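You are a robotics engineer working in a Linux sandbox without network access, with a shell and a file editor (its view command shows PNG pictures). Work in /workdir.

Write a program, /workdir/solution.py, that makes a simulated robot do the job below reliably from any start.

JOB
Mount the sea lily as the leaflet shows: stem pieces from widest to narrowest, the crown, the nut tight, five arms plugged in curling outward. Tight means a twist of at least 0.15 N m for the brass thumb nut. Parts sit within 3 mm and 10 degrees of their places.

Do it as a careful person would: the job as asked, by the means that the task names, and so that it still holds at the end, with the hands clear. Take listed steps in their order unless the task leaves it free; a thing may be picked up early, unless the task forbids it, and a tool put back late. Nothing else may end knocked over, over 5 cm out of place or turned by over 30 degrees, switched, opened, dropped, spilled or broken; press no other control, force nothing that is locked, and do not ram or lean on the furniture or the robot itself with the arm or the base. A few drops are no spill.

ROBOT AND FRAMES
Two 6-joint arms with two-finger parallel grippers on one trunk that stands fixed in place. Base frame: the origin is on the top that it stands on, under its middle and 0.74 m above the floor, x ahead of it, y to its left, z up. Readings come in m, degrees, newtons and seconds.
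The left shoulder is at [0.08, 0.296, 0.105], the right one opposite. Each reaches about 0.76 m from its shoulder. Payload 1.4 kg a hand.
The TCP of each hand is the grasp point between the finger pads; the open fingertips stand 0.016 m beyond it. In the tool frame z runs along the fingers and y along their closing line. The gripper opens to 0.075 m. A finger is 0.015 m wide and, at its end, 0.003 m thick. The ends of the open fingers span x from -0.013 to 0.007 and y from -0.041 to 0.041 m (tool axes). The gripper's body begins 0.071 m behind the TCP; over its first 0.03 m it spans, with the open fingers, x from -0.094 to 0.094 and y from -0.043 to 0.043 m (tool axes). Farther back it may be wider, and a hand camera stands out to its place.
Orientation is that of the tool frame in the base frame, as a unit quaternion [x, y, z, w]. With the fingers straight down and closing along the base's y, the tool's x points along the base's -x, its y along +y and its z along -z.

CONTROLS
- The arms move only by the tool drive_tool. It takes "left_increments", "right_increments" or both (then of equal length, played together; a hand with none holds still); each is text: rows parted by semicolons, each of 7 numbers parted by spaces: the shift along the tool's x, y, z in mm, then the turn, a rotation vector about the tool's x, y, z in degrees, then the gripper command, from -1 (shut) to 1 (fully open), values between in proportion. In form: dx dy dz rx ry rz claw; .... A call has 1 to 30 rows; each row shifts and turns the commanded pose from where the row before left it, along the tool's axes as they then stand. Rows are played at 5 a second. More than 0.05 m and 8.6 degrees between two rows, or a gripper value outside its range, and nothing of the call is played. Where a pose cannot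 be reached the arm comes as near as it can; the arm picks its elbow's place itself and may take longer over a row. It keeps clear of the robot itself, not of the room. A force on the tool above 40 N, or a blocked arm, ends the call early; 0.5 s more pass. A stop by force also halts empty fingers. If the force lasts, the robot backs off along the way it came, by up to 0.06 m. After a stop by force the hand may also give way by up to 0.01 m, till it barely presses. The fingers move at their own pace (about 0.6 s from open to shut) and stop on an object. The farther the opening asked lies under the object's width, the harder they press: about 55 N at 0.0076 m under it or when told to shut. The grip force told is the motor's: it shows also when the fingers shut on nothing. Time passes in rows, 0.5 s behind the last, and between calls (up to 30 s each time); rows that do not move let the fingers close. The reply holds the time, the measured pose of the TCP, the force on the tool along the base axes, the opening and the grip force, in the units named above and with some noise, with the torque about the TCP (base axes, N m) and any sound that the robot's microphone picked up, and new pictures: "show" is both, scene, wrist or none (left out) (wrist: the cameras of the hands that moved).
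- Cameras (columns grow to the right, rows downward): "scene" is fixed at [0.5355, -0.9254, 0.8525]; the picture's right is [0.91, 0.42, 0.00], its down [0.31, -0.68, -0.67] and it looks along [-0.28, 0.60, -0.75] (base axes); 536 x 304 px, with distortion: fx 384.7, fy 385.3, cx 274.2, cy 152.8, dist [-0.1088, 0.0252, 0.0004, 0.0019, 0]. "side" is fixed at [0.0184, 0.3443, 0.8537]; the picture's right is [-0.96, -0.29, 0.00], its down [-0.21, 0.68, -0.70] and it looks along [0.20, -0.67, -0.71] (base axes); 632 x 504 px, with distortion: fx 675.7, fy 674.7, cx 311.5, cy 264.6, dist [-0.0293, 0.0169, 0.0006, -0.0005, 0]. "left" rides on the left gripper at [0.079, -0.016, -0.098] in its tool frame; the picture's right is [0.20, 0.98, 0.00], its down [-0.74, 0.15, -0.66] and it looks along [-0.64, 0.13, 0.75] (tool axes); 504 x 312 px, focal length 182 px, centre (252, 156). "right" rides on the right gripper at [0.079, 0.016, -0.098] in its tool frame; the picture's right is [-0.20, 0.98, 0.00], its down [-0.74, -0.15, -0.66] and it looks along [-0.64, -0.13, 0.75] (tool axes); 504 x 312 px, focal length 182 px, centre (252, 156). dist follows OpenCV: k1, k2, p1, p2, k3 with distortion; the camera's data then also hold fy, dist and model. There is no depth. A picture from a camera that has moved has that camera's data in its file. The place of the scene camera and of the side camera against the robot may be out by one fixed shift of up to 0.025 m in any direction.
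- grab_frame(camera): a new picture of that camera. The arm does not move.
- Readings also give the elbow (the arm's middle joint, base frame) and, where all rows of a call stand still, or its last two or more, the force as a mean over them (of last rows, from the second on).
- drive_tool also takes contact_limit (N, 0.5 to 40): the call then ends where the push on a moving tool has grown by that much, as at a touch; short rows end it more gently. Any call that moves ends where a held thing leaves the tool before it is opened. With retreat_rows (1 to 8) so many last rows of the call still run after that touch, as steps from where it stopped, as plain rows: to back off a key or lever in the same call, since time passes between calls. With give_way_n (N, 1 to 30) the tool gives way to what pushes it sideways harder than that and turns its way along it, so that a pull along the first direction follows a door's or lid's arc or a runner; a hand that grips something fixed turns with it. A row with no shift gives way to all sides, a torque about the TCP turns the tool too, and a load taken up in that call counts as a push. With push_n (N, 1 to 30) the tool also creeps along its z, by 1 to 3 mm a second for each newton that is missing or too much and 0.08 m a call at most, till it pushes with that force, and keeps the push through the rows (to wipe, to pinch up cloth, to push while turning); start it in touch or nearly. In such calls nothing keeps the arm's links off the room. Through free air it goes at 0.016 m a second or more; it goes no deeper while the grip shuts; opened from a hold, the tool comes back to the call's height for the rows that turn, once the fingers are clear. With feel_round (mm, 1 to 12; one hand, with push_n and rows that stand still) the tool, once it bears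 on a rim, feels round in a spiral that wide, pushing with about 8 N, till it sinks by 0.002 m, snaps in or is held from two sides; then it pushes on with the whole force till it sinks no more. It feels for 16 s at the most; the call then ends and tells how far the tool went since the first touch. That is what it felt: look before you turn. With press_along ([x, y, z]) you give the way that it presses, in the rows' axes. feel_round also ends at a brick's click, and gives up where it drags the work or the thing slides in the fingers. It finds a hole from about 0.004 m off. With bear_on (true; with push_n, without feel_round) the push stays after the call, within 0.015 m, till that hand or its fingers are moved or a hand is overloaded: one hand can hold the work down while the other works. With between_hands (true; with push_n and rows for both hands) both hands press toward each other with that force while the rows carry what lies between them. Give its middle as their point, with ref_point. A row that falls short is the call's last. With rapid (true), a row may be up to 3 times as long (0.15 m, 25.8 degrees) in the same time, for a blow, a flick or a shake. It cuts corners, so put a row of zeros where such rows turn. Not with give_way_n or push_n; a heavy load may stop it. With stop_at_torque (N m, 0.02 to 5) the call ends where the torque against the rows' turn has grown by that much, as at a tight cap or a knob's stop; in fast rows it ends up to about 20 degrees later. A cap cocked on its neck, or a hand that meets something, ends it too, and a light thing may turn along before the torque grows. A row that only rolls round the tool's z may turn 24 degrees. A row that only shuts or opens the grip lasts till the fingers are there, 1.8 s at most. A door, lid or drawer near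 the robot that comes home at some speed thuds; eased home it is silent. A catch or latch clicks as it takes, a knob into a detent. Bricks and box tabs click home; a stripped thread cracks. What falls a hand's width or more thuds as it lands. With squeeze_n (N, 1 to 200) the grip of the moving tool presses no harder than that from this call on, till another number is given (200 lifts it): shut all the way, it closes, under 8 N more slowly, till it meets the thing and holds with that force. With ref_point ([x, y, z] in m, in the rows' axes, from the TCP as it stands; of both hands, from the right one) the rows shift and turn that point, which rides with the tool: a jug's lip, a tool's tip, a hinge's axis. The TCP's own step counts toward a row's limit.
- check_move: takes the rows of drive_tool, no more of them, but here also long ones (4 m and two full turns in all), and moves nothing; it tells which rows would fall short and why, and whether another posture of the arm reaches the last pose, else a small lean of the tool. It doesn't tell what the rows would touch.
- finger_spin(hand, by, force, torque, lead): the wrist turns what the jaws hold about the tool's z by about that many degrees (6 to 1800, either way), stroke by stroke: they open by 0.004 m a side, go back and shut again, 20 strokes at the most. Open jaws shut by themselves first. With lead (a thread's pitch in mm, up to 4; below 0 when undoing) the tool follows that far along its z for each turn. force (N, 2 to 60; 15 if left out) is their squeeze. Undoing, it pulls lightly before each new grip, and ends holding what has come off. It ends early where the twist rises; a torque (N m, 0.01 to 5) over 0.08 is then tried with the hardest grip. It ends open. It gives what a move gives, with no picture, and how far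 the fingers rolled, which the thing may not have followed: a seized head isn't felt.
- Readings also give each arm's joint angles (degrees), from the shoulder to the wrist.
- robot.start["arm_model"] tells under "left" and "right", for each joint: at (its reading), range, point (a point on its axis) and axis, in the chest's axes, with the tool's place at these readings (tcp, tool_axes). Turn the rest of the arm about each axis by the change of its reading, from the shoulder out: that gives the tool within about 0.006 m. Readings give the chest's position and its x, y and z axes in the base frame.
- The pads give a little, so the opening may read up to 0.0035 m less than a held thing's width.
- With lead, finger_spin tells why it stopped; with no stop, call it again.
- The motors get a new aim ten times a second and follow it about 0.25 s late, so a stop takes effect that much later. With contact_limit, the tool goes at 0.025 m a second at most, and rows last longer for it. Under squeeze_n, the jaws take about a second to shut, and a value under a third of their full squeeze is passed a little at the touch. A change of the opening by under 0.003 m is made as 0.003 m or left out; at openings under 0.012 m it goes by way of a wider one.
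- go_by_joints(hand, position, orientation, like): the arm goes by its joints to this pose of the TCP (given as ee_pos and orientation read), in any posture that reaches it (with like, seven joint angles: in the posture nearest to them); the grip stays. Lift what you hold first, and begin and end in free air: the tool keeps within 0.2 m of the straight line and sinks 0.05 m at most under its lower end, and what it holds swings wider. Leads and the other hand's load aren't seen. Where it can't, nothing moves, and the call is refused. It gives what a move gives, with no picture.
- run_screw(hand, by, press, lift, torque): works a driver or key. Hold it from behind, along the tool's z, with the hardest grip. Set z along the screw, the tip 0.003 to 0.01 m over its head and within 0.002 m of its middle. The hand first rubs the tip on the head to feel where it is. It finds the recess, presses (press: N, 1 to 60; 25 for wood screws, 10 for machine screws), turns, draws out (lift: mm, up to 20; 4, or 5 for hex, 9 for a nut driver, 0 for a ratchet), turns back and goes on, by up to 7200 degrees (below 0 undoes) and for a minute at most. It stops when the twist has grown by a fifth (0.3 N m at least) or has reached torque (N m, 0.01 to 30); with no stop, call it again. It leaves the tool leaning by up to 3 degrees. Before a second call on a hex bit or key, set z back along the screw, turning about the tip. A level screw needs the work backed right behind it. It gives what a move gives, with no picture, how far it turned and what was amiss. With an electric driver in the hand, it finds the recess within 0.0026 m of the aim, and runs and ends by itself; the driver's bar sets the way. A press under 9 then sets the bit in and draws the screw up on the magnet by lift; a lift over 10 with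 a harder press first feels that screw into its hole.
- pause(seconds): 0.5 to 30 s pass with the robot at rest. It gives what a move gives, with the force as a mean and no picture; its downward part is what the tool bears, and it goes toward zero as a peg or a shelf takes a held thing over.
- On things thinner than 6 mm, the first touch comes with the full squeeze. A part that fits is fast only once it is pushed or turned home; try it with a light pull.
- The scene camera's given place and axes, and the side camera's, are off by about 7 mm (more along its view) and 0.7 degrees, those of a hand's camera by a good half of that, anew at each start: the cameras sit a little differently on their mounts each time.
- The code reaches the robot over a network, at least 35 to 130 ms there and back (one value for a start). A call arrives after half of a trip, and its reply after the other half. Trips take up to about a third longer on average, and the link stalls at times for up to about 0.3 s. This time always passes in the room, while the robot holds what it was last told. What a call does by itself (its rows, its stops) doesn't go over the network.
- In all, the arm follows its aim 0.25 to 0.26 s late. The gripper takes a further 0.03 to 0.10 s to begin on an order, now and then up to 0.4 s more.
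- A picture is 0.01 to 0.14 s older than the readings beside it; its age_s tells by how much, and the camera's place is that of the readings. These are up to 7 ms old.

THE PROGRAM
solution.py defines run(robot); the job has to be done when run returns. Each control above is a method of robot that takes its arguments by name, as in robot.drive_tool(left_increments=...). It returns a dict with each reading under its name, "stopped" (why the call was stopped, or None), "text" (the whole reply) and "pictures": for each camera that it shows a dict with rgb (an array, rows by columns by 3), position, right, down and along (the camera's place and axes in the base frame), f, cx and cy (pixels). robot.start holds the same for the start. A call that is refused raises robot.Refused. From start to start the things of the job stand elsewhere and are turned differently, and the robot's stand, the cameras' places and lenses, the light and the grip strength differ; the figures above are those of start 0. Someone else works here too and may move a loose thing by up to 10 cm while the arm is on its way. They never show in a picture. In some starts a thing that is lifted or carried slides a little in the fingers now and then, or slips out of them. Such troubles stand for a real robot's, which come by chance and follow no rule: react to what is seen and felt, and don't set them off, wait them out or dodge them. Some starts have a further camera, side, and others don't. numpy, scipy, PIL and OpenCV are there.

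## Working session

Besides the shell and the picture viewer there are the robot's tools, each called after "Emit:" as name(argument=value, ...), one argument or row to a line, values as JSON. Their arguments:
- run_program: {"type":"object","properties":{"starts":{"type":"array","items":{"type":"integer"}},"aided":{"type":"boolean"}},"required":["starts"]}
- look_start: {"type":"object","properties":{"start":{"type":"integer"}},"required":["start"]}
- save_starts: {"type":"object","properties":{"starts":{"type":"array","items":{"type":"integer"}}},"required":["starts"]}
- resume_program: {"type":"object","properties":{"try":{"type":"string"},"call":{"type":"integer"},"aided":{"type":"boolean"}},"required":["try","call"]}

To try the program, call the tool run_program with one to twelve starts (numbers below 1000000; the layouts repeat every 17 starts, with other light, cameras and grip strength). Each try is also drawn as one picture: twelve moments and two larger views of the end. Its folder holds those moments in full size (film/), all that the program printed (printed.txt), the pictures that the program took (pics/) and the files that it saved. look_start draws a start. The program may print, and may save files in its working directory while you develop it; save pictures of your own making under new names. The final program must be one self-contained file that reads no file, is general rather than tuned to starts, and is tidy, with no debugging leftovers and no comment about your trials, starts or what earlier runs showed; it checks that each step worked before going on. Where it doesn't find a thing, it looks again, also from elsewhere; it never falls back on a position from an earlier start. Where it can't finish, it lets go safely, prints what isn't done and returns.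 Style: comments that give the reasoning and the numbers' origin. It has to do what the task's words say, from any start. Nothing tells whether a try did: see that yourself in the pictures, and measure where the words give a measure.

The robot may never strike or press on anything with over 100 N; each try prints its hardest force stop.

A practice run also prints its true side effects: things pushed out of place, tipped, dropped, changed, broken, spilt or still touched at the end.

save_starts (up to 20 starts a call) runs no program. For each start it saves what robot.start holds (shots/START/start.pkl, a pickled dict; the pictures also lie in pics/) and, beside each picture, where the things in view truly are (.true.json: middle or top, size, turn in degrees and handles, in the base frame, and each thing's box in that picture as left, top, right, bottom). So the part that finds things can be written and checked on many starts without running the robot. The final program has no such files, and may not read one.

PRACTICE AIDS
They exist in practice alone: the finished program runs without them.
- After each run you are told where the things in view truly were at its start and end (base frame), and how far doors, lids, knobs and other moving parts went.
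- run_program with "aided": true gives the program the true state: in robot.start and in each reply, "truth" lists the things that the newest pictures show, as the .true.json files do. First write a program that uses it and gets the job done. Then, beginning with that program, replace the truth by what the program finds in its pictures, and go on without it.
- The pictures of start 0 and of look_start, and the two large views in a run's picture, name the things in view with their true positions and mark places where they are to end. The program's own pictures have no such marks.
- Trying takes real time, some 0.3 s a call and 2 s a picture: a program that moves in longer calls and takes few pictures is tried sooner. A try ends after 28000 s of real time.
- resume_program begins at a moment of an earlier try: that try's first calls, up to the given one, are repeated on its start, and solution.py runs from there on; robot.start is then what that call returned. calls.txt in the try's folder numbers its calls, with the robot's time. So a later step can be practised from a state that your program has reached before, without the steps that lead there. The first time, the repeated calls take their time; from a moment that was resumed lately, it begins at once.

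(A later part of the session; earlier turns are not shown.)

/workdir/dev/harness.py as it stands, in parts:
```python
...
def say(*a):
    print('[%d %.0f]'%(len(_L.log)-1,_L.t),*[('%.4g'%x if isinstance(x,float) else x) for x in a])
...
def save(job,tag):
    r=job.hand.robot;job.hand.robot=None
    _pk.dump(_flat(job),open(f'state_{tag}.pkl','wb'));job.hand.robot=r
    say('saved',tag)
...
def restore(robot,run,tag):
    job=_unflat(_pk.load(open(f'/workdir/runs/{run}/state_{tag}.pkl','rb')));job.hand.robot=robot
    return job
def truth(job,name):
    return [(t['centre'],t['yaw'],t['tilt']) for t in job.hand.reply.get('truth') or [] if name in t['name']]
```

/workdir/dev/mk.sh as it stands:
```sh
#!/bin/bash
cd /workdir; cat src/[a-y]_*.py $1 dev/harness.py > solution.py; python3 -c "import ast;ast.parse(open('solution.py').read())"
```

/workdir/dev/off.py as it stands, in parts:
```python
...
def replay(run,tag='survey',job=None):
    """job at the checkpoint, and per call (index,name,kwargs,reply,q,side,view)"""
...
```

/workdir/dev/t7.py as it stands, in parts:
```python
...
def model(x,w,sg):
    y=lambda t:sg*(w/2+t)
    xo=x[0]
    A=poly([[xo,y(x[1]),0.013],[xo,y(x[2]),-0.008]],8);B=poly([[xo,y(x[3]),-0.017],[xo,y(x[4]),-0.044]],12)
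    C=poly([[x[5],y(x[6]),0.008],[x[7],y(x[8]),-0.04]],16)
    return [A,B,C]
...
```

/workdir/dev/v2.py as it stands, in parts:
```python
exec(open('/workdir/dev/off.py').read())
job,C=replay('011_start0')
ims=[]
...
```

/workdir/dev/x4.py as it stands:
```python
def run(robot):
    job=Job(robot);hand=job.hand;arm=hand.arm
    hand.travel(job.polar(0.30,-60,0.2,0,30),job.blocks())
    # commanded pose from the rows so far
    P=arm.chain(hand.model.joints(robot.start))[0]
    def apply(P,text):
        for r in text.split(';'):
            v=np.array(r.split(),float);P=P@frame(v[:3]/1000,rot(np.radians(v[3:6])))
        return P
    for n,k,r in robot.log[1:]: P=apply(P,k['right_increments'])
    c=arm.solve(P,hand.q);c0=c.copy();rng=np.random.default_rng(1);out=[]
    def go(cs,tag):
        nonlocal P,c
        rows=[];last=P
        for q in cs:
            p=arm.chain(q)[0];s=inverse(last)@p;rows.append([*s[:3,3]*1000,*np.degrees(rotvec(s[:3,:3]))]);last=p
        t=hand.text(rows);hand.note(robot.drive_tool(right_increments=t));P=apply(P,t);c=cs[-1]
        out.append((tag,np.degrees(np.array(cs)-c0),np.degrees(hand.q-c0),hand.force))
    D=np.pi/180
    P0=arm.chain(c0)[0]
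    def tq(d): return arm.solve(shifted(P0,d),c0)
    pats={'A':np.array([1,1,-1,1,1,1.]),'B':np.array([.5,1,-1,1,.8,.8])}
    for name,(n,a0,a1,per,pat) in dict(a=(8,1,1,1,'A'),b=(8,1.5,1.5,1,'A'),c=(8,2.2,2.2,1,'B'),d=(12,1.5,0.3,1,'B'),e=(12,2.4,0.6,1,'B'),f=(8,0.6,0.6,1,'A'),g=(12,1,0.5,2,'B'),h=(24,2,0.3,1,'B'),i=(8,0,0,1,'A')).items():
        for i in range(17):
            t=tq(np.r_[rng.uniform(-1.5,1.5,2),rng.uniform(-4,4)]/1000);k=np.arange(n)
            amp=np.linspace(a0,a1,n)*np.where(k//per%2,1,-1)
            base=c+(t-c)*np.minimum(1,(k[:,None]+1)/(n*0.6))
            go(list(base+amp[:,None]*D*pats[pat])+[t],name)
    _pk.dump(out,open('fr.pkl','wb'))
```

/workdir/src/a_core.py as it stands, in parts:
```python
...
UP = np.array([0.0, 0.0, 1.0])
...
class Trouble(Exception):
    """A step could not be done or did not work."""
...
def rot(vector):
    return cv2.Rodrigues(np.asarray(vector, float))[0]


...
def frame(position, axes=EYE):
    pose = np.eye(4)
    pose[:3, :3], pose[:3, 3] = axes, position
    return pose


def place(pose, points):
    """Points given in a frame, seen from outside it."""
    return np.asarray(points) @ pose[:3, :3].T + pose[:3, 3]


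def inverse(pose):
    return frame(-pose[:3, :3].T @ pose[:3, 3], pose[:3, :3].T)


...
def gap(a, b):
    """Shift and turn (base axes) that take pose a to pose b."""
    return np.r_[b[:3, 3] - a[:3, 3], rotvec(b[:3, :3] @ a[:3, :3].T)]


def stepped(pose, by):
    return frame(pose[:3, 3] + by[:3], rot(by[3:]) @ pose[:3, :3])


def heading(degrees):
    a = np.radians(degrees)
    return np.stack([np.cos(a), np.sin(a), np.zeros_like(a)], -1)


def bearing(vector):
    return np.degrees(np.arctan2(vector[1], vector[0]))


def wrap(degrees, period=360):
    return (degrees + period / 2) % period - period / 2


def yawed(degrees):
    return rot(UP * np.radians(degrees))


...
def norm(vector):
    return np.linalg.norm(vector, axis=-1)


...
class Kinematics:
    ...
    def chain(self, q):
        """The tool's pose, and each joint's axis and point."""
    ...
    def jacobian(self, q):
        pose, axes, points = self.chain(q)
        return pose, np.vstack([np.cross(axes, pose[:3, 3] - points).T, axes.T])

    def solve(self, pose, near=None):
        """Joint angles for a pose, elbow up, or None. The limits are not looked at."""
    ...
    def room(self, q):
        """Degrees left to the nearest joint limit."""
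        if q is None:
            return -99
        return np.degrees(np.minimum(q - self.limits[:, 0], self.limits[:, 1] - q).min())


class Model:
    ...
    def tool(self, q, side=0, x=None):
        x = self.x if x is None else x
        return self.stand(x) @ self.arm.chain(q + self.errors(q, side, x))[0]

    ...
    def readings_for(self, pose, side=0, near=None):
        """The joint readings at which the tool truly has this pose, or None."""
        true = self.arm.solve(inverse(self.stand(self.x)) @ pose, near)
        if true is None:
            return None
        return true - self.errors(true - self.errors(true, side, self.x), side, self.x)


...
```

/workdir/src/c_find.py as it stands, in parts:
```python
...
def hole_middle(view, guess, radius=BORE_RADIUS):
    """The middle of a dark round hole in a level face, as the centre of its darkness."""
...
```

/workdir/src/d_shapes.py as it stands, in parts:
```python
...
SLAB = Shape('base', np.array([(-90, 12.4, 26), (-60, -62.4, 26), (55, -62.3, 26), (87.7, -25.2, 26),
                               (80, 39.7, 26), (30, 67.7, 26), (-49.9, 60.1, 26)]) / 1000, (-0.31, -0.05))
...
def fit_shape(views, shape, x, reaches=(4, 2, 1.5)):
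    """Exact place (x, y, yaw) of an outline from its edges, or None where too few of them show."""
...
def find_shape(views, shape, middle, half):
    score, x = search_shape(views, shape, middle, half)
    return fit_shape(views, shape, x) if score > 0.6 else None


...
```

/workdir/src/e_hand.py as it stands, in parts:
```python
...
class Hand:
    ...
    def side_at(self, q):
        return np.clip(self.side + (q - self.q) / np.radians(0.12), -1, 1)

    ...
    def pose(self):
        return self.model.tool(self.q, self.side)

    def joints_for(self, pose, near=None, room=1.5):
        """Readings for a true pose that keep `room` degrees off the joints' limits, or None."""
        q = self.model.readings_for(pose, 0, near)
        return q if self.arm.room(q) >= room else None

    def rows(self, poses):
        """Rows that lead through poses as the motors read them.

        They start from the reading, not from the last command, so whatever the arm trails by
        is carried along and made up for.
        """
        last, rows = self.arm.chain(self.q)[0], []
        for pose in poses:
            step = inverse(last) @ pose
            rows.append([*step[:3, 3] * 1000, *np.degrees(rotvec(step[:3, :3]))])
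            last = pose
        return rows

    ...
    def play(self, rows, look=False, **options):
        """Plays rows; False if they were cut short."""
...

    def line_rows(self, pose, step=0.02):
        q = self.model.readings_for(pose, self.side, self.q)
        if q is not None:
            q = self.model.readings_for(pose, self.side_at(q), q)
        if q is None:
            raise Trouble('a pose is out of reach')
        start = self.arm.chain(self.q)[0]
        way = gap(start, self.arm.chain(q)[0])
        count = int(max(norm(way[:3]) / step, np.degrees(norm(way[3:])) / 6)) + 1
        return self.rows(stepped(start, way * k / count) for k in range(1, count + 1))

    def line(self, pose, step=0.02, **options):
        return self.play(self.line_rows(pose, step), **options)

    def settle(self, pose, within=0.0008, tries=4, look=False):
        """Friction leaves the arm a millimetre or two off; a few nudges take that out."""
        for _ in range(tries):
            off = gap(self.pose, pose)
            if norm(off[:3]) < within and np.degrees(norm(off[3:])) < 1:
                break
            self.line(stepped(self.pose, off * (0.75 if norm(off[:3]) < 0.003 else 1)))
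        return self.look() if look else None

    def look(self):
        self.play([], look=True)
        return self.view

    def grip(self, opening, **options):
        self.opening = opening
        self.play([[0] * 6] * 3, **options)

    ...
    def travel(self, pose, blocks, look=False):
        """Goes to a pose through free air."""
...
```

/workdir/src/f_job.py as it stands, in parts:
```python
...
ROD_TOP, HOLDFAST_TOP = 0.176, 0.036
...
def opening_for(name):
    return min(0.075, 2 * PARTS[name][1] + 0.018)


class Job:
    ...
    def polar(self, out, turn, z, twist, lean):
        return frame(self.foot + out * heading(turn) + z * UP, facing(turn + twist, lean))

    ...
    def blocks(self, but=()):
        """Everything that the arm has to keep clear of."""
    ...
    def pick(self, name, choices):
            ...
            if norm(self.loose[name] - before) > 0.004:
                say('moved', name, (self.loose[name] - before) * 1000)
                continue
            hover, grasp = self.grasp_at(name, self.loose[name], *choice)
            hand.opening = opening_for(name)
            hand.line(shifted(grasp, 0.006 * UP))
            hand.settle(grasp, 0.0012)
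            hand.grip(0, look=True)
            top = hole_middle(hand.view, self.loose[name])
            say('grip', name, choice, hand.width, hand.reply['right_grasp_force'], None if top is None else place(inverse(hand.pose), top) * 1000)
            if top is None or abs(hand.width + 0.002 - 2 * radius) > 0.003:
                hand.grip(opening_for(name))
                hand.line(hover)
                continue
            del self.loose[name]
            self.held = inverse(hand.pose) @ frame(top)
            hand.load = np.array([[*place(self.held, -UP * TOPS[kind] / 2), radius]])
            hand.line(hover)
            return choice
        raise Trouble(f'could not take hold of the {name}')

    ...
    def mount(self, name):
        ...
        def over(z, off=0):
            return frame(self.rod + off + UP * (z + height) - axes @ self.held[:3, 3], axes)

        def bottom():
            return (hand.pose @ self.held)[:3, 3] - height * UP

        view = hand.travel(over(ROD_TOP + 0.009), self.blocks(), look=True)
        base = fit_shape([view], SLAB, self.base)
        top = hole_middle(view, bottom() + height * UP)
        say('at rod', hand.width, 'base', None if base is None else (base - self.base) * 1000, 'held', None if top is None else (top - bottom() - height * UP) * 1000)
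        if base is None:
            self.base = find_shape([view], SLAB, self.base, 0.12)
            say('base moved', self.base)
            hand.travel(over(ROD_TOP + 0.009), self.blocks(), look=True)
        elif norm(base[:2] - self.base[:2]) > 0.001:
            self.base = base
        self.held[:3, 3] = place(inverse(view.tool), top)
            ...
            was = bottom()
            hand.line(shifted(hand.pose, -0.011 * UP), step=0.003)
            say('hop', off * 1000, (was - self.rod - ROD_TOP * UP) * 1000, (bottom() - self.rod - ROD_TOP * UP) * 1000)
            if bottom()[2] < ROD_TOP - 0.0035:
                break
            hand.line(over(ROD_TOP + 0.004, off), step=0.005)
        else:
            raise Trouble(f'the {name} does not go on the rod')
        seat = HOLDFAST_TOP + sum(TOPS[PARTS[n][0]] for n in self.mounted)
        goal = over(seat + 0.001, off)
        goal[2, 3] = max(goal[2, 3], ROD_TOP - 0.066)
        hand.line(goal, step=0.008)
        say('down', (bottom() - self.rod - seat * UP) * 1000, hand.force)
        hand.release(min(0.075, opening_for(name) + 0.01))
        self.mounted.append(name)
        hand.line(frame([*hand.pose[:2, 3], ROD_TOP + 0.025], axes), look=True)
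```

View /workdir/pics/v.png

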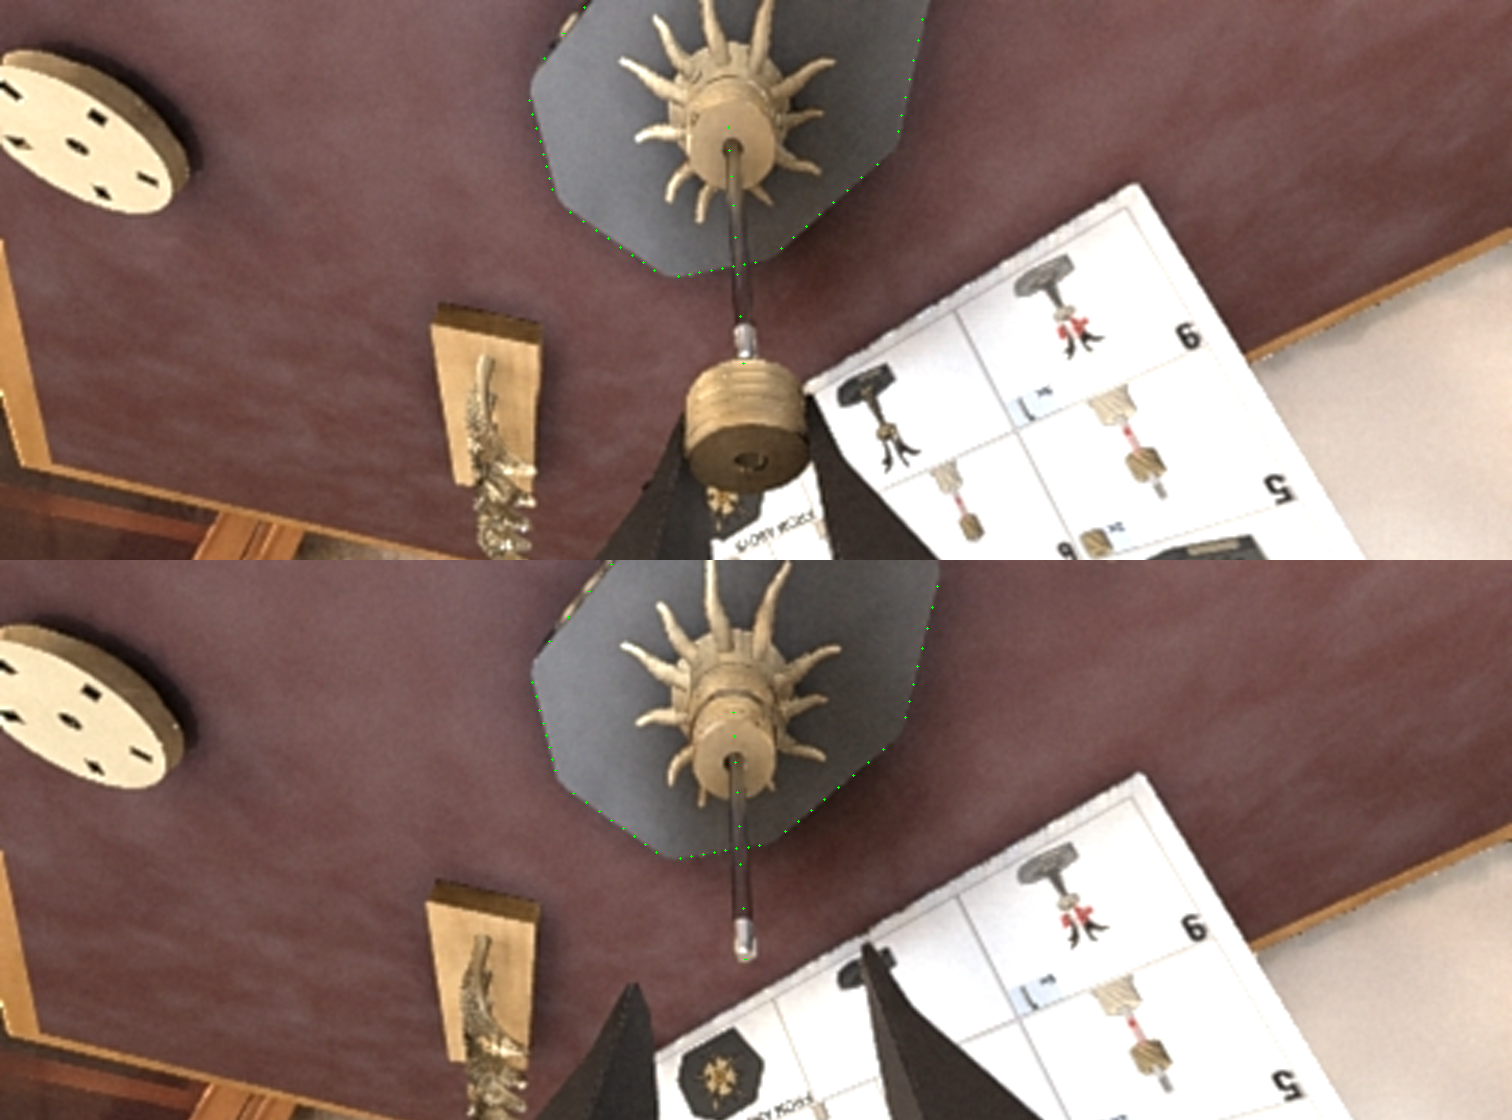

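```bash
cd /workdir && cat > dev/v4.py <<'E'
exec(open('/workdir/dev/off.py').read())
for run,ids in (('011_start0',(25,40,102,118,131,185,205,31,92,108,125,179,199)),('011_start10',(74,125,140,202,264,117,133,194,255))):
    job,C=replay(run);m=job.hand.model;arm=m.arm
    print(np.degrees(m.x[m.PLAY]),np.degrees(m.x[m.SLACK]))
    for i in ids:
        c=C[i];v=c['v'];b=fit_shape([v],SLAB,job.base)
        q=C[i-1]['q'];P=arm.chain(q)[0];qs=[q]
        for r in c['k']['right_increments'].split(';'):
            w=np.array(r.split(),float);P=P@frame(w[:3]/1000,rot(np.radians(w[3:6])));qs.append(arm.solve(P,qs[-1]))
        qs=np.degrees(np.array(qs)-qs[-1]);side=C[i-1]['side']
        for a,b_ in zip(qs,qs[1:]): side=np.clip(side+(b_-a)/0.12,-1,1)
        print(i,(b-job.base)*1000,'side',c['side'],'path',side,'j1',qs[-9:-3,0],'lag',np.degrees(arm.solve(P,q)-c['q'])[0].round(2))
E
python3 dev/v4.py
```

```text
[-0.12 -0.02 -0.02 -0.02 -0.05 -0.01] [ 0.    0.01 -0.    0.1   0.1   0.  ]
25 [0.21 0.38 6.53] side [-1.  1. -1.  1. -1. -1.] path [ 1.    1.   -1.   -1.    0.3  -0.57] j1 [-0.37 -0.34 -0.28 -0.18 -0.09 -0.03] lag -0.21
40 [-0.33  1.25  9.11] side [-1. -1. -1.  1.  1.  1.] path [1.   1.   1.   1.   1.   0.11] j1 [-0.24 -0.21 -0.16 -0.1  -0.05 -0.02] lag 0.32
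102 [0.27 0.04 3.79] side [-1.  1. -1.  1. -1. -1.] path [-1.  1. -1.  1. -1. -1.] j1 [23.77 19.02 14.27  9.51  4.76  1.59] lag -0.12
118 [ 0.47 -0.95 -1.04] side [ 1.  1. -1.  1. -1. -1.] path [ 1.  1. -1. -1. -1. -1.] j1 [-16.11 -12.89  -9.67  -6.45  -3.22  -1.07] lag -0.0
131 [-0.11  0.94  8.72] side [-1. -1. -1.  1.  1.  1.] path [-1.  1. -1.  1.  1.  1.] j1 [25.77 20.61 15.46 10.31  5.15  1.72] lag -0.19
185 [ 0.35 -0.99  2.21] side [ 1.   -1.   -1.    1.    0.11 -1.  ] path [ 1.  1.  1.  1.  1. -1.] j1 [-0.24 -0.2  -0.15 -0.1  -0.05 -0.02] lag -0.83
205 [ 0.52 -0.1   2.9 ] side [ 1.  1. -1.  1. -1. -1.] path [ 1.  1. -1. -1. -1. -1.] j1 [-24.94 -19.96 -14.97  -9.98  -4.99  -1.66] lag 0.06
31 [ 0.08 -0.25  3.6 ] side [-0.15  1.   -1.    1.   -1.   -1.  ] path [ 1.    1.   -1.    1.    0.51 -0.78] j1 [-0.08 -0.07 -0.05 -0.03 -0.02] lag 0.15
92 [0.09 0.06 4.54] side [-1.  1. -1.  1. -1. -1.] path [-1.    1.   -1.    1.   -1.   -0.11] j1 [0.3  0.15] lag -0.14
108 [-0.   -0.48  3.3 ] side [-0.04  1.   -1.    1.   -0.47  0.77] path [ 1.    1.   -1.    1.    1.    0.87] j1 [-0.15 -0.12 -0.09 -0.06 -0.03] lag 0.14
125 [ 0.35 -0.16  2.43] side [ 0.87  1.   -1.    1.    0.48  0.67] path [ 0.59  1.   -1.    1.    1.    1.  ] j1 [-0.01 -0.01 -0.01 -0.   -0.  ] lag -0.03
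179 [0.02 0.17 3.39] side [-0.68  1.   -1.    1.   -0.78  0.99] path [-1.   1.  -1.   1.  -0.5  0. ] j1 [0.04 0.03 0.02 0.01] lag -0.04
199 [ 0.16 -0.07  2.39] side [-0.02  1.   -1.    1.    0.36  0.9 ] path [ 0.27  1.   -1.    1.    0.12 -0.1 ] j1 [0.09 0.04] lag 0.04
[-0.11 -0.02 -0.04 -0.01 -0.03  0.01] [ 0.    0.02 -0.    0.14  0.1  -0.  ]
74 [-0.01  0.52  5.11] side [-1.  1. -1.  1. -1. -1.] path [ 1.  1.  1.  1.  1. -1.] j1 [-0.34 -0.29 -0.22 -0.15 -0.07 -0.02] lag 0.37
125 [-0.13  1.4   8.11] side [-1.  1. -1.  1.  1.  1.] path [1.   1.   1.   1.   1.   0.23] j1 [-0.34 -0.3  -0.22 -0.15 -0.07 -0.02] lag 0.01
140 [-0.15  1.34  6.45] side [-1.  1. -1.  1.  1.  1.] path [1. 1. 1. 1. 1. 1.] j1 [-0.35 -0.3  -0.22 -0.15 -0.07 -0.02] lag 0.29
202 [ 0.12 -0.1   5.38] side [ 1.  1. -1.  1. -1. -1.] path [1. 1. 1. 1. 1. 1.] j1 [-0.34 -0.29 -0.22 -0.14 -0.07 -0.02] lag -0.06
264 [0.34 0.19 2.58] side [-1.  1. -1.  1. -1. -1.] path [-1.  1. -1. -1. -1. -1.] j1 [20.67 16.54 12.4   8.27  4.13  1.38] lag -0.06
117 [0.12 0.19 4.  ] side [ 1.    1.   -1.    1.    1.   -0.88] path [-0.43  1.   -1.    1.    0.08 -1.  ] j1 [0.17 0.14 0.1  0.07 0.03] lag -0.28
133 [0.12 0.31 4.45] side [ 1.  1. -1.  1.  1.  1.] path [ 1.    1.   -1.    1.    1.    0.04] j1 [-0.03 -0.02 -0.02 -0.01 -0.01] lag -0.3
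194 [0.12 0.65 3.14] side [-0.57  1.   -1.    1.   -0.27  0.27] path [-1.    1.   -1.    1.   -1.    0.07] j1 [0.2  0.16 0.12 0.08 0.04] lag -0.13
255 [0.03 0.91 7.28] side [ 0.18  1.   -1.    1.   -0.03 -1.  ] path [ 0.55  1.   -1.    1.    0.31 -0.36] j1 [0.05 0.02] lag 0.04
```

```bash
cd /workdir && python3 - <<'E'
s=open('src/e_hand.py').read()
old=s[s.index("    def line_rows(self"):s.index("    def settle(self")]
new='''    def line(self, pose, step=0.02, onward=False, shake=0.0, **options):
        """Goes straight to a true pose.

        onward: the rows start at the last aim instead, as they have to when the hand was held back.
        shake: degrees by which the joints swing on the way, which takes the sticking out of them.
        """
        q = self.model.readings_for(pose, self.side, self.q)
        if q is None:
            raise Trouble('a pose is out of reach')
        first = self.aim if onward else self.q
        q = self.model.readings_for(pose, self.side_at(q), q)
        start = self.arm.chain(first)[0]
        way = gap(start, self.arm.chain(q)[0])
        count = int(max(norm(way[:3]) / step, np.degrees(norm(way[3:])) / 6)) + 1
        poses = [stepped(start, way * k / count) for k in range(1, count + 1)]
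        if shake:
            poses += poses[-1:] * 5
            swing = self.arm.jacobian(q)[1] @ np.radians([0.5, 1, -1, 1, 0.8, 0.8]) * shake
            fade = np.minimum(1, np.arange(len(poses))[::-1] / 4)
            poses = [stepped(p, swing * f * (-1) ** k) for k, (p, f) in enumerate(zip(poses[::-1], fade[::-1]))][::-1]
        self.aim = q
        return self.play(self.rows(poses, first), **options)

'''
s=s.replace(old,new)
s=s.replace("def rows(self, poses):","def rows(self, poses, first=None):").replace("last, rows = self.arm.chain(self.q)[0], []","last, rows = self.arm.chain(self.q if first is None else first)[0], []")
s=s.replace('''            self.line(stepped(self.pose, off * (0.75 if norm(off[:3]) < 0.003 else 1)))''','''            self.line(pose, shake=1.0)''')
s=s.replace('''    def look(self):''','''    def feed(self, point, target, end, spacing, taps=40, shake=1.0):
        """Lowers a held point (tool frame) from over `target` to the height `end`, through any hole that it meets.

        Neither hole nor hand is known to better than half a millimetre. So wherever the point is
        held up, it is lifted and tried again at the next place of a spiral.
        """
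        axes, middle = self.pose[:3, :3], np.array(target[:2])
        bias, z, tried = np.zeros(2), target[2], 0

        def go(xy, height, **options):
            self.line(frame(np.r_[xy + bias, height] - axes @ point, axes), 0.002, onward=True, **options)
            return place(self.pose, point)

        self.aim, spot, level = self.q, middle, z
        for _ in range(taps):
            aim = max(z - 0.006, end - 0.002)
            at = go(spot, aim, shake=shake)
            say('   tap', tried, (spot - target[:2]) * 1000, 'aim %.1f' % ((aim - target[2]) * 1000), (at - target) * 1000, self.force)
            if at[2] < end + 0.0005:
                return True
            bias += 0.5 * (spot - at[:2])
            if at[2] < level - 0.004:
                middle, level, tried = at[:2], at[2], 0
            if at[2] < aim + 0.002:
                z = aim
                continue
            tried += 1
            go(spot, at[2] + 0.001)
            spot, z = middle + spacing * np.sqrt(tried) * heading(137.5 * tried)[:2], at[2] + 0.002
            go(spot, z + 0.001, shake=shake)
        return False

    def look(self):''')
open('src/e_hand.py','w').write(s)

s=open('src/f_job.py').read()
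old=s[s.index("            top = hole_middle(hand.view, self.loose[name])"):s.index("            hand.load = np.array([[*place(self.held")]
s=s.replace(old,'''            say('grip', name, choice, hand.width, hand.reply['right_grasp_force'], place(inverse(hand.pose), self.loose[name]) * 1000)
            if abs(hand.width + 0.002 - 2 * radius) > 0.003:
                hand.grip(opening_for(name))
                hand.line(hover)
                continue
            self.held = inverse(hand.pose) @ frame(self.loose.pop(name))
            self.held[1, 3] = 0  # the fingers have drawn it to their middle
''')
old=s[s.index("        top = hole_middle(view, bottom()"):s.index("        seat = HOLDFAST_TOP")]
s=s.replace(old,'''        say('at rod', hand.width, 'base', None if base is None else (base - self.base) * 1000)
        if base is None or norm(base[:2] - self.base[:2]) > 0.002:
            self.base = find_shape([view], SLAB, self.base, 0.12)
            say('base moved', self.base)
            hand.travel(over(ROD_TOP + 0.009), self.blocks(), look=True)
        if kind == 'nut':
            return
        hand.settle(over(ROD_TOP + 0.003))
        if not hand.feed(place(self.held, -height * UP), self.rod + (ROD_TOP + 0.003) * UP, ROD_TOP - 0.02, 0.0007):
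            raise Trouble(f'the {name} does not go on the rod')
''').replace("goal = over(seat + 0.001, off)","goal = over(seat + 0.001, (bottom() - self.rod) * [1, 1, 0])")
open('src/f_job.py','w').write(s)
E
cat > dev/x5.py <<'E'

def run(robot):
    job=restore(robot,'011_start0','nut');hand=job.hand
    job.base=restore(robot,'011_start0','survey').base+[0.0002,0,0]
    axes=hand.pose[:3,:3];pt=place(job.held,-0.012*UP)
    def st(): return (place(hand.pose,pt)-job.rod-ROD_TOP*UP)*1000
    hand.settle(frame(job.rod+(ROD_TOP+0.003)*UP-axes@pt,axes),0.0005);say(st())
    hand.line(frame(job.rod+(ROD_TOP-0.005)*UP-axes@pt,axes),0.002,shake=1,look=True);say(st(),hand.force,truth(job,'nut'))
    def turn(by,dz=0,**k):
        # rigid turn of the commanded pose about the rod
        P=hand.model.tool(hand.aim,hand.side);n=int(abs(by)/5)+1;qs=[]
        for i in range(1,n+1):
            M=frame(job.rod+UP*dz*i/n,yawed(by*i/n))@frame(-job.rod);qs.append(hand.model.readings_for(M@P,hand.side,hand.q))
        say('room',min(hand.arm.room(q) for q in qs))
        hand.play(hand.rows([hand.arm.chain(q)[0] for q in qs],hand.aim),**k);hand.aim=qs[-1]
    turn(30,look=True);say(st(),hand.force,hand.reply['right_wrist_torque'],truth(job,'nut'))
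    for i in range(5):
        turn(-60,look=True);say(st(),hand.force,hand.reply['right_wrist_torque'],truth(job,'nut'))
        hand.grip(0.034)
        turn(60,look=True);say('  open',st(),hand.force,hand.reply['right_wrist_torque'],truth(job,'nut'))
        hand.grip(0)
E
dev/mk.sh dev/x5.py
```

```text
(no output)
```

Emit:
resume_program(
  try="011_start0",
  call=205,
  aided=true,
)

```text
start 0: the program ran to its end; ended at 376 s after 26 calls; force stops 1, the hardest at 41 N; side effects: lily nut is still touched; picture: runs/014_start0/film.png
truly, at the start (base frame, m): sea lily base middle [0.33, -0.26, 0.088], turned -54.0 degrees; widest stem piece middle [0.163, -0.26, 0.01], turned -56.0 degrees; wide stem piece middle [0.236, -0.085, 0.01], turned -50.0 degrees; middling stem piece middle [0.102, -0.186, 0.01], turned -78.0 degrees; narrow stem piece middle [0.153, -0.389, 0.01], turned -59.0 degrees; narrowest stem piece middle [0.283, -0.115, 0.01], turned -17.0 degrees; sea lily crown middle [0.317, -0.536, 0.015], turned -9.0 degrees; feathery arm middle [0.468, -0.415, 0.056], turned 67.0 degrees; feathery arm middle [0.5, -0.428, 0.056], turned 67.0 degrees; feathery arm middle [0.531, -0.442, 0.056], turned 67.0 degrees; feathery arm middle [0.562, -0.455, 0.056], turned 67.0 degrees; feathery arm middle [0.594, -0.468, 0.056], turned 67.0 degrees; brass thumb nut middle [0.239, -0.422, 0.006], turned -122.0 degrees; arm holder middle [0.524, -0.459, 0.011], turned -23.0 degrees
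truly, at the end (base frame, m): sea lily base middle [0.33, -0.26, 0.088], turned -54.0 degrees; widest stem piece middle [0.328, -0.262, 0.046], turned -28.0 degrees; wide stem piece middle [0.329, -0.263, 0.066], turned -98.0 degrees; middling stem piece middle [0.328, -0.263, 0.086], turned -99.0 degrees; narrow stem piece middle [0.329, -0.262, 0.106], turned 33.0 degrees; narrowest stem piece middle [0.328, -0.263, 0.126], turned -49.0 degrees; sea lily crown middle [0.329, -0.263, 0.151], turned 44.0 degrees; feathery arm middle [0.468, -0.415, 0.056], turned 67.0 degrees; feathery arm middle [0.5, -0.428, 0.056], turned 67.0 degrees; feathery arm middle [0.531, -0.442, 0.056], turned 67.0 degrees; feathery arm middle [0.562, -0.455, 0.056], turned 67.0 degrees; feathery arm middle [0.594, -0.468, 0.056], turned 67.0 degrees; brass thumb nut middle [0.328, -0.262, 0.177], turned -8.0 degrees; sea lily leaflet middle [0.595, -0.152, 0.133], turned -52.0 degrees; arm holder middle [0.524, -0.459, 0.011], turned -23.0 degrees
[4 320] [ 0.02 -0.36  2.34]
[5 323] [-0.38 -0.56 -4.49] [ 0.2  -0.59  0.28] [([0.328, -0.262, 0.178], -79.0, 0)]
[5 323] room 7.585
[6 325] [ 0.27  0.02 -4.35] [-1.85  0.32 -2.79] [-0.08, -0.12, -0.52] [([0.328, -0.262, 0.178], -77.0, 0)]
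[6 325] room 7.384
[7 329] [ 0.33 -0.14 -4.6 ] [-1.65 -1.97 -2.15] [0.38, -0.11, 0.02] [([0.328, -0.262, 0.178], -132.0, 0)]
[8 330] room 7.507
[9 334]   open [ 0.8  -1.13 -3.6 ] [-3.55 -0.46 -2.96] [-0.03, -0.06, -0.02] [([0.328, -0.262, 0.178], -132.0, 0)]
[10 336] room 7.306
[11 339] [ 0.29  0.14 -3.86] [-1.34 -0.62  0.91] [-0.05, -0.12, 0.07] [([0.328, -0.262, 0.178], 170.0, 0)]
[12 341] room 7.41
[13 344]   open [ 0.46 -0.91 -3.77] [1.   0.56 0.01] [0.01, 0.08, 0.09] [([0.328, -0.262, 0.178], 170.0, 0)]
[14 346] room 7.213
[15 349] [-0.06  0.43 -4.2 ] [-0.19 -1.    0.76] [0.13, -0.16, 0.06] [([0.328, -0.262, 0.177], 111.0, 0)]
[16 351] room 7.336
[17 354]   open [ 0.07 -1.33 -3.6 ] [-2.12 -0.17 -2.03] [-0.01, -0.07, -0.01] [([0.328, -0.262, 0.177], 111.0, 0)]
[18 356] room 7.119
[19 360] [-0.67  0.55 -4.  ] [ 0.03 -0.89  1.07] [0.1, 0.14, 0.06] [([0.328, -0.262, 0.177], 52.0, 0)]
[20 361] room 7.249
[21 365]   open [-1.38 -1.66 -4.58] [-0.97 -0.18 -1.9 ] [0.02, 0.05, -0.02] [([0.328, -0.262, 0.177], 52.0, 0)]
[22 366] room 7.042
[23 370] [-1.73  0.81 -4.77] [-3.26 -1.69 -0.06] [0.07, -0.06, 0.0] [([0.328, -0.262, 0.177], -7.0, 0)]
[24 371] room 7.17
[25 375]   open [-2.15 -1.47 -4.  ] [-1.67  0.41 -1.57] [-0.03, -0.05, -0.01] [([0.328, -0.262, 0.177], -8.0, 0)]
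```

```bash
cd /workdir && cat > dev/x5.py <<'E'

def run(robot):
    job=restore(robot,'011_start0','nut');hand=job.hand
    job.base=restore(robot,'011_start0','survey').base+[0.0002,0,0]
    axes=hand.pose[:3,:3];pt=place(job.held,-0.012*UP)
    def st(): return (place(hand.pose,pt)-job.rod-ROD_TOP*UP)*1000
    hand.settle(frame(job.rod+(ROD_TOP+0.003)*UP-axes@pt,axes),0.0005);say(st())
    hand.line(frame(job.rod+(ROD_TOP-0.005)*UP-axes@pt,axes),0.002,shake=1,look=True);say(st(),hand.force,truth(job,'nut'))
    y0=bearing(hand.pose[:3,1])
    def yaw(): return wrap(bearing(hand.pose[:3,1])-y0)
    def at(y,z): 
        A=yawed(y)@axes;return frame(job.rod+z*UP-A@pt,A)
    def sweep(to,z,step=6,**k):
        a=yaw();n=int(abs(to-a)/step)+1
        qs=[hand.model.readings_for(at(a+(to-a)*i/n,z),hand.side,hand.q) for i in range(1,n+1)]
        hand.play(hand.rows([hand.arm.chain(q)[0] for q in qs]),**k);return min(hand.arm.room(q) for q in qs)
    z=ROD_TOP-0.0045;tight=0
    for i in range(32):
        hand.grip(0.034)
        sweep(50,z,8);hand.settle(at(50,z),0.0007,2)
        hand.grip(0);a=yaw();s0=st()
        room=sweep(-50,z,5,look=True,stop_at_torque=0.2)
        say(i,'room %.0f'%room,'turned %.1f'%(a-yaw()),s0,st(),hand.force,hand.reply['right_wrist_torque'],truth(job,'nut'))
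        z=max(0.1665,z-(a-yaw())/360*0.001)
        if hand.halted:
            tight+=1
            if tight>=2: break
    save(job,'tight')
    for i in range(10):
        a=yaw();hand.aim=hand.q
        hand.line(at(a-3,z),look=True)
        say('more %.1f'%(a-yaw()),st(),hand.force,hand.reply['right_wrist_torque'],truth(job,'nut'),truth(job,'crown'),truth(job,'base'))
E
dev/mk.sh dev/x5.py
```

```text
(no output)
```

Emit:
resume_program(
  try="011_start0",
  call=205,
  aided=true,
)

```text
start 0: the program ran to its end; ended at 700 s after 150 calls; force stops 0; side effects: lily nut is still touched; picture: runs/015_start0/film.png
truly, at the start (base frame, m): sea lily base middle [0.33, -0.26, 0.088], turned -54.0 degrees; widest stem piece middle [0.163, -0.26, 0.01], turned -56.0 degrees; wide stem piece middle [0.236, -0.085, 0.01], turned -50.0 degrees; middling stem piece middle [0.102, -0.186, 0.01], turned -78.0 degrees; narrow stem piece middle [0.153, -0.389, 0.01], turned -59.0 degrees; narrowest stem piece middle [0.283, -0.115, 0.01], turned -17.0 degrees; sea lily crown middle [0.317, -0.536, 0.015], turned -9.0 degrees; feathery arm middle [0.468, -0.415, 0.056], turned 67.0 degrees; feathery arm middle [0.5, -0.428, 0.056], turned 67.0 degrees; feathery arm middle [0.531, -0.442, 0.056], turned 67.0 degrees; feathery arm middle [0.562, -0.455, 0.056], turned 67.0 degrees; feathery arm middle [0.594, -0.468, 0.056], turned 67.0 degrees; brass thumb nut middle [0.239, -0.422, 0.006], turned -122.0 degrees; arm holder middle [0.524, -0.459, 0.011], turned -23.0 degrees
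truly, at the end (base frame, m): sea lily base middle [0.33, -0.26, 0.088], turned -54.0 degrees; widest stem piece middle [0.328, -0.262, 0.046], turned -28.0 degrees; wide stem piece middle [0.329, -0.263, 0.066], turned -98.0 degrees; middling stem piece middle [0.328, -0.263, 0.086], turned -99.0 degrees; narrow stem piece middle [0.329, -0.262, 0.106], turned 33.0 degrees; narrowest stem piece middle [0.328, -0.262, 0.126], turned -50.0 degrees; sea lily crown middle [0.329, -0.262, 0.151], turned 43.0 degrees; feathery arm middle [0.468, -0.415, 0.056], turned 67.0 degrees; feathery arm middle [0.5, -0.428, 0.056], turned 67.0 degrees; feathery arm middle [0.531, -0.442, 0.056], turned 67.0 degrees; feathery arm middle [0.562, -0.455, 0.056], turned 67.0 degrees; feathery arm middle [0.594, -0.468, 0.056], turned 67.0 degrees; brass thumb nut middle [0.328, -0.262, 0.172], turned -106.0 degrees; sea lily leaflet middle [0.595, -0.152, 0.133], turned -52.0 degrees; arm holder middle [0.524, -0.459, 0.011], turned -23.0 degrees
{'stop_at_torque': 0.2, 'show': 'wrist'} stopped in row 19 (right hand): the torque grew by the amount asked; the commanded pose is now the measured one
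[134 677] 21 room 5 turned 86.2 [-0.57 -0.4  -9.57] [-0.33  0.25 -9.95] [-0.1  0.4  1.3] [-0.05, -0.05, -0.08] [([0.328, -0.262, 0.172], -92.0, 0)]
[140 688]    >> drive_tool {'stop_at_torque': 0.2, 'show': 'wrist'} stopped in row 3 (right hand): the torque grew by the amount asked; the commanded pose is now the measured one
[140 688] 22 room 5 turned 3.5 [-0.37 -0.82 -8.98] [-0.53 -0.36 -8.96] [1.3 1.2 0.7] [0.01, 0.1, -0.03] [([0.328, -0.262, 0.172], -95.0, 0)]
[140 688] saved tight
[141 689] more 0.9 [-0.43 -0.25 -8.91] [ 3.39 -0.46  3.39] [0.16, 0.27, 0.17] [([0.328, -0.262, 0.172], -95.0, 0)] [([0.329, -0.263, 0.151], 43.0, 0)] [([0.33, -0.26, 0.088], -54.0, 0)]
[142 690] more 2.1 [-0.47  0.01 -8.9 ] [-1.74 -0.01  0.15] [-0.04, -0.03, 0.26] [([0.328, -0.262, 0.172], -97.0, 0)] [([0.329, -0.263, 0.151], 43.0, 0)] [([0.33, -0.26, 0.088], -54.0, 0)]
[143 692] more 3.6 [-0.24  0.02 -8.96] [ 0.76 -0.5   2.36] [0.12, 0.09, 0.2] [([0.328, -0.262, 0.172], -97.0, 0)] [([0.329, -0.263, 0.151], 43.0, 0)] [([0.33, -0.26, 0.088], -54.0, 0)]
[144 693] more 3.2 [ 0.17  0.48 -8.92] [1.54 0.13 1.32] [0.02, 0.09, 0.11] [([0.328, -0.262, 0.172], -97.0, 0)] [([0.329, -0.263, 0.151], 43.0, 0)] [([0.33, -0.26, 0.088], -54.0, 0)]
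[145 694] more 3.1 [ 0.55  0.71 -8.92] [ 3.71 -0.04  4.81] [0.1, 0.05, 0.13] [([0.328, -0.262, 0.172], -97.0, 0)] [([0.329, -0.263, 0.151], 43.0, 0)] [([0.33, -0.26, 0.088], -54.0, 0)]
[146 695] more 2.5 [ 0.64  0.33 -9.08] [ 1.74 -0.33  2.79] [0.1, 0.09, 0.21] [([0.328, -0.262, 0.172], -97.0, 0)] [([0.329, -0.263, 0.151], 43.0, 0)] [([0.33, -0.26, 0.088], -54.0, 0)]
[147 697] more 2.5 [ 0.55  0.16 -9.21] [ 2.6  -0.54  4.57] [0.03, 0.09, 0.3] [([0.328, -0.262, 0.172], -99.0, 0)] [([0.329, -0.263, 0.151], 43.0, 0)] [([0.33, -0.26, 0.088], -54.0, 0)]
[148 698] more 2.9 [ 0.56 -0.55 -9.17] [-2.08 -1.63  1.17] [0.17, 0.19, 0.32] [([0.328, -0.262, 0.172], -101.0, 0)] [([0.329, -0.262, 0.151], 43.0, 0)] [([0.33, -0.26, 0.088], -54.0, 0)]
[149 699] more 2.9 [ 0.69 -0.58 -9.14] [ 2.32 -0.91  3.69] [0.26, 0.2, 0.35] [([0.328, -0.262, 0.172], -103.0, 0)] [([0.329, -0.262, 0.151], 43.0, 0)] [([0.33, -0.26, 0.088], -54.0, 0)]
[150 700] more 2.8 [ 0.82 -0.62 -9.28] [ 2.91 -0.67  5.09] [0.17, 0.25, 0.38] [([0.328, -0.262, 0.172], -106.0, 0)] [([0.329, -0.262, 0.151], 43.0, 0)] [([0.33, -0.26, 0.088], -54.0, 0)]
```

```bash
cd /workdir && head -30 runs/015_start0/printed.txt | cut -c1-250
```

```text
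[4 320] [-0.54 -0.52  3.15]
[5 323] [-0.16 -0.24 -4.4 ] [ 0.18 -0.04  0.26] [([0.329, -0.262, 0.178], -79.0, 0)]
[11 338] 0 room 4 turned 99.0 [-0.04  0.29 -4.6 ] [ 0.17 -0.62 -5.02] [0.64 0.54 1.28] [-0.04, 0.03, 0.04] [([0.329, -0.262, 0.178], -177.0, 0)]
[17 354] 1 room 4 turned 99.1 [-0.01 -0.04 -4.85] [ 0.32 -0.81 -5.35] [-1.03 -0.23  0.96] [-0.07, 0.08, -0.03] [([0.328, -0.262, 0.177], 84.0, 0)]
[23 370] 2 room 4 turned 99.4 [ 0.07  0.47 -4.13] [ 0.52 -0.43 -4.47] [-1.89 -0.88  0.21] [0.09, -0.11, -0.01] [([0.329, -0.262, 0.177], -16.0, 0)]
[29 386] 3 room 4 turned 99.4 [-0.4  -0.03 -4.93] [ 0.06 -0.45 -5.14] [-0.72 -0.3   0.8 ] [-0.01, 0.13, 0.07] [([0.328, -0.262, 0.177], -116.0, 0)]
[35 402] 4 room 4 turned 99.2 [ 0.23  0.23 -5.64] [ 0.54 -0.82 -6.04] [-1.12 -0.37  0.78] [-0.14, 0.08, 0.03] [([0.328, -0.262, 0.176], 146.0, 0)]
[41 417] 5 room 4 turned 99.5 [-0.1   0.15 -4.85] [ 0.47 -0.33 -5.03] [-2.5  -1.37  0.34] [0.15, -0.14, 0.03] [([0.328, -0.262, 0.176], 46.0, 0)]
[47 434] 6 room 4 turned 99.4 [-0.45 -0.55 -6.43] [-0.37  0.37 -6.76] [-2.68 -0.72  0.13] [0.04, -0.12, 0.05] [([0.329, -0.262, 0.176], -54.0, 0)]
[53 449] 7 room 5 turned 99.5 [ 0.25  0.75 -6.77] [ 0.81 -1.01 -6.99] [-2.5  -0.13 -0.11] [-0.15, -0.02, 0.02] [([0.328, -0.262, 0.176], -153.0, 0)]
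[59 466] 8 room 5 turned 99.7 [ 0.2  -0.04 -6.91] [ 0.5  -0.36 -7.07] [-2.12 -1.06  0.06] [-0.04, 0.12, 0.03] [([0.328, -0.262, 0.175], 107.0, 0)]
[65 482] 9 room 5 turned 99.2 [ 0.07 -0.54 -7.01] [ 0.26 -0.4  -7.35] [ 0.03 -0.11  1.04] [-0.03, -0.09, 0.12] [([0.328, -0.262, 0.175], 6.0, 0)]
[71 498] 10 room 5 turned 99.3 [-0.05  0.36 -7.01] [ 0.47 -0.4  -7.42] [-2.19 -0.78 -0.08] [-0.12, 0.05, 0.03] [([0.328, -0.262, 0.175], -92.0, 0)]
[77 514] 11 room 5 turned 99.3 [-0.24  0.22 -7.53] [ 0.18 -0.43 -7.92] [-0.92 -0.19 -0.02] [-0.21, 0.17, 0.04] [([0.328, -0.262, 0.175], 168.0, 0)]
[83 530] 12 room 5 turned 100.0 [ 0.23  0.74 -8.  ] [ 0.65 -0.63 -8.37] [-2.98 -1.18  0.32] [0.27, -0.22, 0.07] [([0.328, -0.262, 0.174], 66.0, 0)]
[89 548] 13 room 5 turned 99.6 [ 0.1   0.69 -7.97] [ 0.46 -0.59 -8.52] [-3.23 -1.36  0.13] [0.18, -0.18, 0.03] [([0.328, -0.262, 0.174], -31.0, 0)]
[95 563] 14 room 5 turned 99.2 [-0.13 -0.2  -8.86] [-0.16  0.21 -9.39] [-4.44 -1.52 -0.38] [0.21, -0.34, 0.03] [([0.328, -0.262, 0.174], -130.0, 0)]
[100 578] 15 room 5 turned 99.5 [ 0.62  0.29 -8.7 ] [ 1.01 -0.63 -8.9 ] [-3.61 -1.73 -0.1 ] [0.22, -0.2, 0.06] [([0.328, -0.262, 0.173], 128.0, 0)]
[106 595] 16 room 5 turned 98.7 [-0.51  0.14 -8.65] [-0.13 -0.34 -9.01] [-2.1   0.    0.16] [-0.12, 0.05, 0.02] [([0.328, -0.262, 0.173], 31.0, 0)]
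[112 611] 17 room 5 turned 99.1 [ 0.05  0.14 -8.6 ] [ 0.31 -0.24 -8.95] [1.55 0.19 2.48] [-0.04, 0.26, 0.06] [([0.328, -0.262, 0.173], -68.0, 0)]
[118 627] 18 room 5 turned 98.9 [-0.41 -0.61 -9.86] [ -0.51   0.2  -10.15] [-3.45 -1.12 -0.08] [0.11, -0.16, 0.05] [([0.328, -0.262, 0.173], -167.0, 0)]
[123 643] 19 room 5 turned 99.1 [ 0.29  0.78 -9.39] [ 0.69 -0.24 -9.77] [-0.51 -0.95  0.2 ] [0.1, -0.03, 0.03] [([0.328, -0.262, 0.172], 94.0, 0)]
[128 659] 20 room 5 turned 99.3 [ 0.27  0.69 -9.38] [ 0.54 -0.19 -9.88] [-1.51 -1.43  0.71] [0.14, -0.24, 0.02] [([0.328, -0.262, 0.172], -5.0, 0)]
[134 677]    >> drive_tool {'stop_at_torque': 0.2, 'show': 'wrist'} stopped in row 19 (right hand): the torque grew by the amount asked; the commanded pose is now the measured one
[134 677] 21 room 5 turned 86.2 [-0.57 -0.4  -9.57] [-0.33  0.25 -9.95] [-0.1  0.4  1.3] [-0.05, -0.05, -0.08] [([0.328, -0.262, 0.172], -92.0, 0)]
[140 688]    >> drive_tool {'stop_at_torque': 0.2, 'show': 'wrist'} stopped in row 3 (right hand): the torque grew by the amount asked; the commanded pose is now the measured one
[140 688] 22 room 5 turned 3.5 [-0.37 -0.82 -8.98] [-0.53 -0.36 -8.96] [1.3 1.2 0.7] [0.01, 0.1, -0.03] [([0.328, -0.262, 0.172], -95.0, 0)]
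[140 688] saved tight
[141 689] more 0.9 [-0.43 -0.25 -8.91] [ 3.39 -0.46  3.39] [0.16, 0.27, 0.17] [([0.328, -0.262, 0.172], -95.0, 0)] [([0.329, -0.263, 0.151], 43.0, 0)] [([0.33, -0.26, 0.088], -54.0, 0)]
[142 690] more 2.1 [-0.47  0.01 -8.9 ] [-1.74 -0.01  0.15] [-0.04, -0.03, 0.26] [([0.328, -0.262, 0.172], -97.0, 0)] [([0.329, -0.263, 0.151], 43.0, 0)] [([0.33, -0.26, 0.088], -54.0, 0)]
```

```bash
cd /workdir && cat > dev/v5.py <<'E'
exec(open('/workdir/dev/off.py').read())
job=restore(None,'011_start0','survey');hand=job.hand
print(np.degrees(hand.arm.limits))
def rng(out,z,lean):
    ok=[t for t in range(0,125,5) if hand.joints_for(job.polar(out,0,z,t,lean),room=3) is not None]
    ok2=[t for t in range(0,-125,-5) if hand.joints_for(job.polar(out,0,z,t,lean),room=3) is not None]
    return '%4d..%3d'%(min(ok2),max(ok)) if ok and ok2 else '    --   '
for z,outs in ((0.065,(0.3,0.35,0.4,0.45,0.5,0.55,0.6,0.63)),(0.205,(0.18,0.22,0.26,0.3,0.34,0.38)),(0.235,(0.18,0.22,0.26,0.3,0.34,0.38))):
    print('z',z,'lean',(10,20,30,40,50,60,70,80,90))
    for out in outs: print(out,' | '.join(rng(out,z,l) for l in (10,20,30,40,50,60,70,80,90)))
E
python3 dev/v5.py
```

```text
[[-148.  173.]
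 [ -88.  118.]
 [   2.  175.]
 [ -88.   88.]
 [   2.  178.]
 [-118.  118.]]
z 0.065 lean (10, 20, 30, 40, 50, 60, 70, 80, 90)
0.3 -115..115 | -110..110 | -105..100 |  -95.. 95 |  -85.. 85 |  -80.. 80 |  -70.. 70 |  -60.. 60 |  -50.. 50
0.35 -115..115 | -110..110 | -105..100 |  -95.. 95 |  -90.. 90 |  -80.. 80 |  -75.. 75 |  -65.. 65 |  -55.. 55
0.4 -115..115 | -110..110 | -100..100 |  -90.. 90 |  -85.. 85 |  -80.. 80 |  -75.. 75 |  -70.. 70 |  -60.. 60
0.45 -105..105 |  -90.. 90 |  -85.. 85 |  -85.. 85 |  -80.. 80 |  -80.. 80 |  -75.. 75 |  -70.. 70 |  -60.. 60
0.5     --    |  -60.. 60 |  -70.. 70 |  -75.. 75 |  -75.. 75 |  -75.. 75 |  -75.. 75 |  -70.. 70 |  -60.. 65
0.55     --    |     --    |  -40.. 40 |  -55.. 55 |  -65.. 65 |  -65.. 65 |  -70.. 70 |  -70.. 70 |  -65.. 65
0.6     --    |     --    |     --    |  -30.. 30 |  -45.. 45 |  -55.. 55 |  -60.. 60 |  -65.. 65 |  -65.. 70
0.63     --    |     --    |     --    |     --    |  -35.. 35 |  -45.. 45 |  -55.. 55 |  -60.. 60 |  -65.. 70
z 0.205 lean (10, 20, 30, 40, 50, 60, 70, 80, 90)
0.18     --    |  -35.. 35 |  -45.. 45 |  -50.. 50 |  -45.. 45 |  -45.. 45 |  -40.. 40 |  -30.. 30 |  -20.. 25
0.22     --    |  -45.. 45 |  -55.. 55 |  -55.. 55 |  -55.. 55 |  -55.. 55 |  -50.. 50 |  -45.. 45 |  -35.. 40
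0.26     --    |  -50.. 50 |  -60.. 60 |  -60.. 60 |  -60.. 60 |  -60.. 60 |  -60.. 60 |  -55.. 55 |  -45.. 45
0.3     --    |  -50.. 50 |  -60.. 60 |  -65.. 65 |  -65.. 65 |  -65.. 65 |  -60.. 60 |  -60.. 60 |  -50.. 50
0.34     --    |  -45.. 45 |  -60.. 60 |  -65.. 65 |  -65.. 65 |  -65.. 65 |  -65.. 65 |  -65.. 65 |  -55.. 55
0.38     --    |  -35.. 35 |  -55.. 55 |  -65.. 65 |  -65.. 65 |  -65.. 65 |  -65.. 65 |  -65.. 65 |  -55.. 60
z 0.235 lean (10, 20, 30, 40, 50, 60, 70, 80, 90)
0.18     --    |     --    |  -30.. 30 |  -40.. 40 |  -40.. 40 |  -40.. 40 |  -35.. 35 |  -30.. 30 |  -20.. 25
0.22     --    |   -5..  5 |  -40.. 40 |  -50.. 50 |  -50.. 50 |  -50.. 50 |  -50.. 50 |  -45.. 45 |  -35.. 40
0.26     --    |  -20.. 20 |  -45.. 45 |  -55.. 55 |  -55.. 55 |  -55.. 55 |  -55.. 55 |  -55.. 55 |  -45.. 45
0.3     --    |  -20.. 20 |  -50.. 50 |  -55.. 55 |  -60.. 60 |  -60.. 60 |  -60.. 60 |  -60.. 60 |  -50.. 50
0.34     --    |    0..  0 |  -45.. 45 |  -55.. 55 |  -60.. 60 |  -65.. 65 |  -65.. 65 |  -60.. 60 |  -55.. 55
0.38     --    |     --    |  -40.. 40 |  -55.. 55 |  -60.. 60 |  -65.. 65 |  -65.. 65 |  -65.. 65 |  -55.. 60
```

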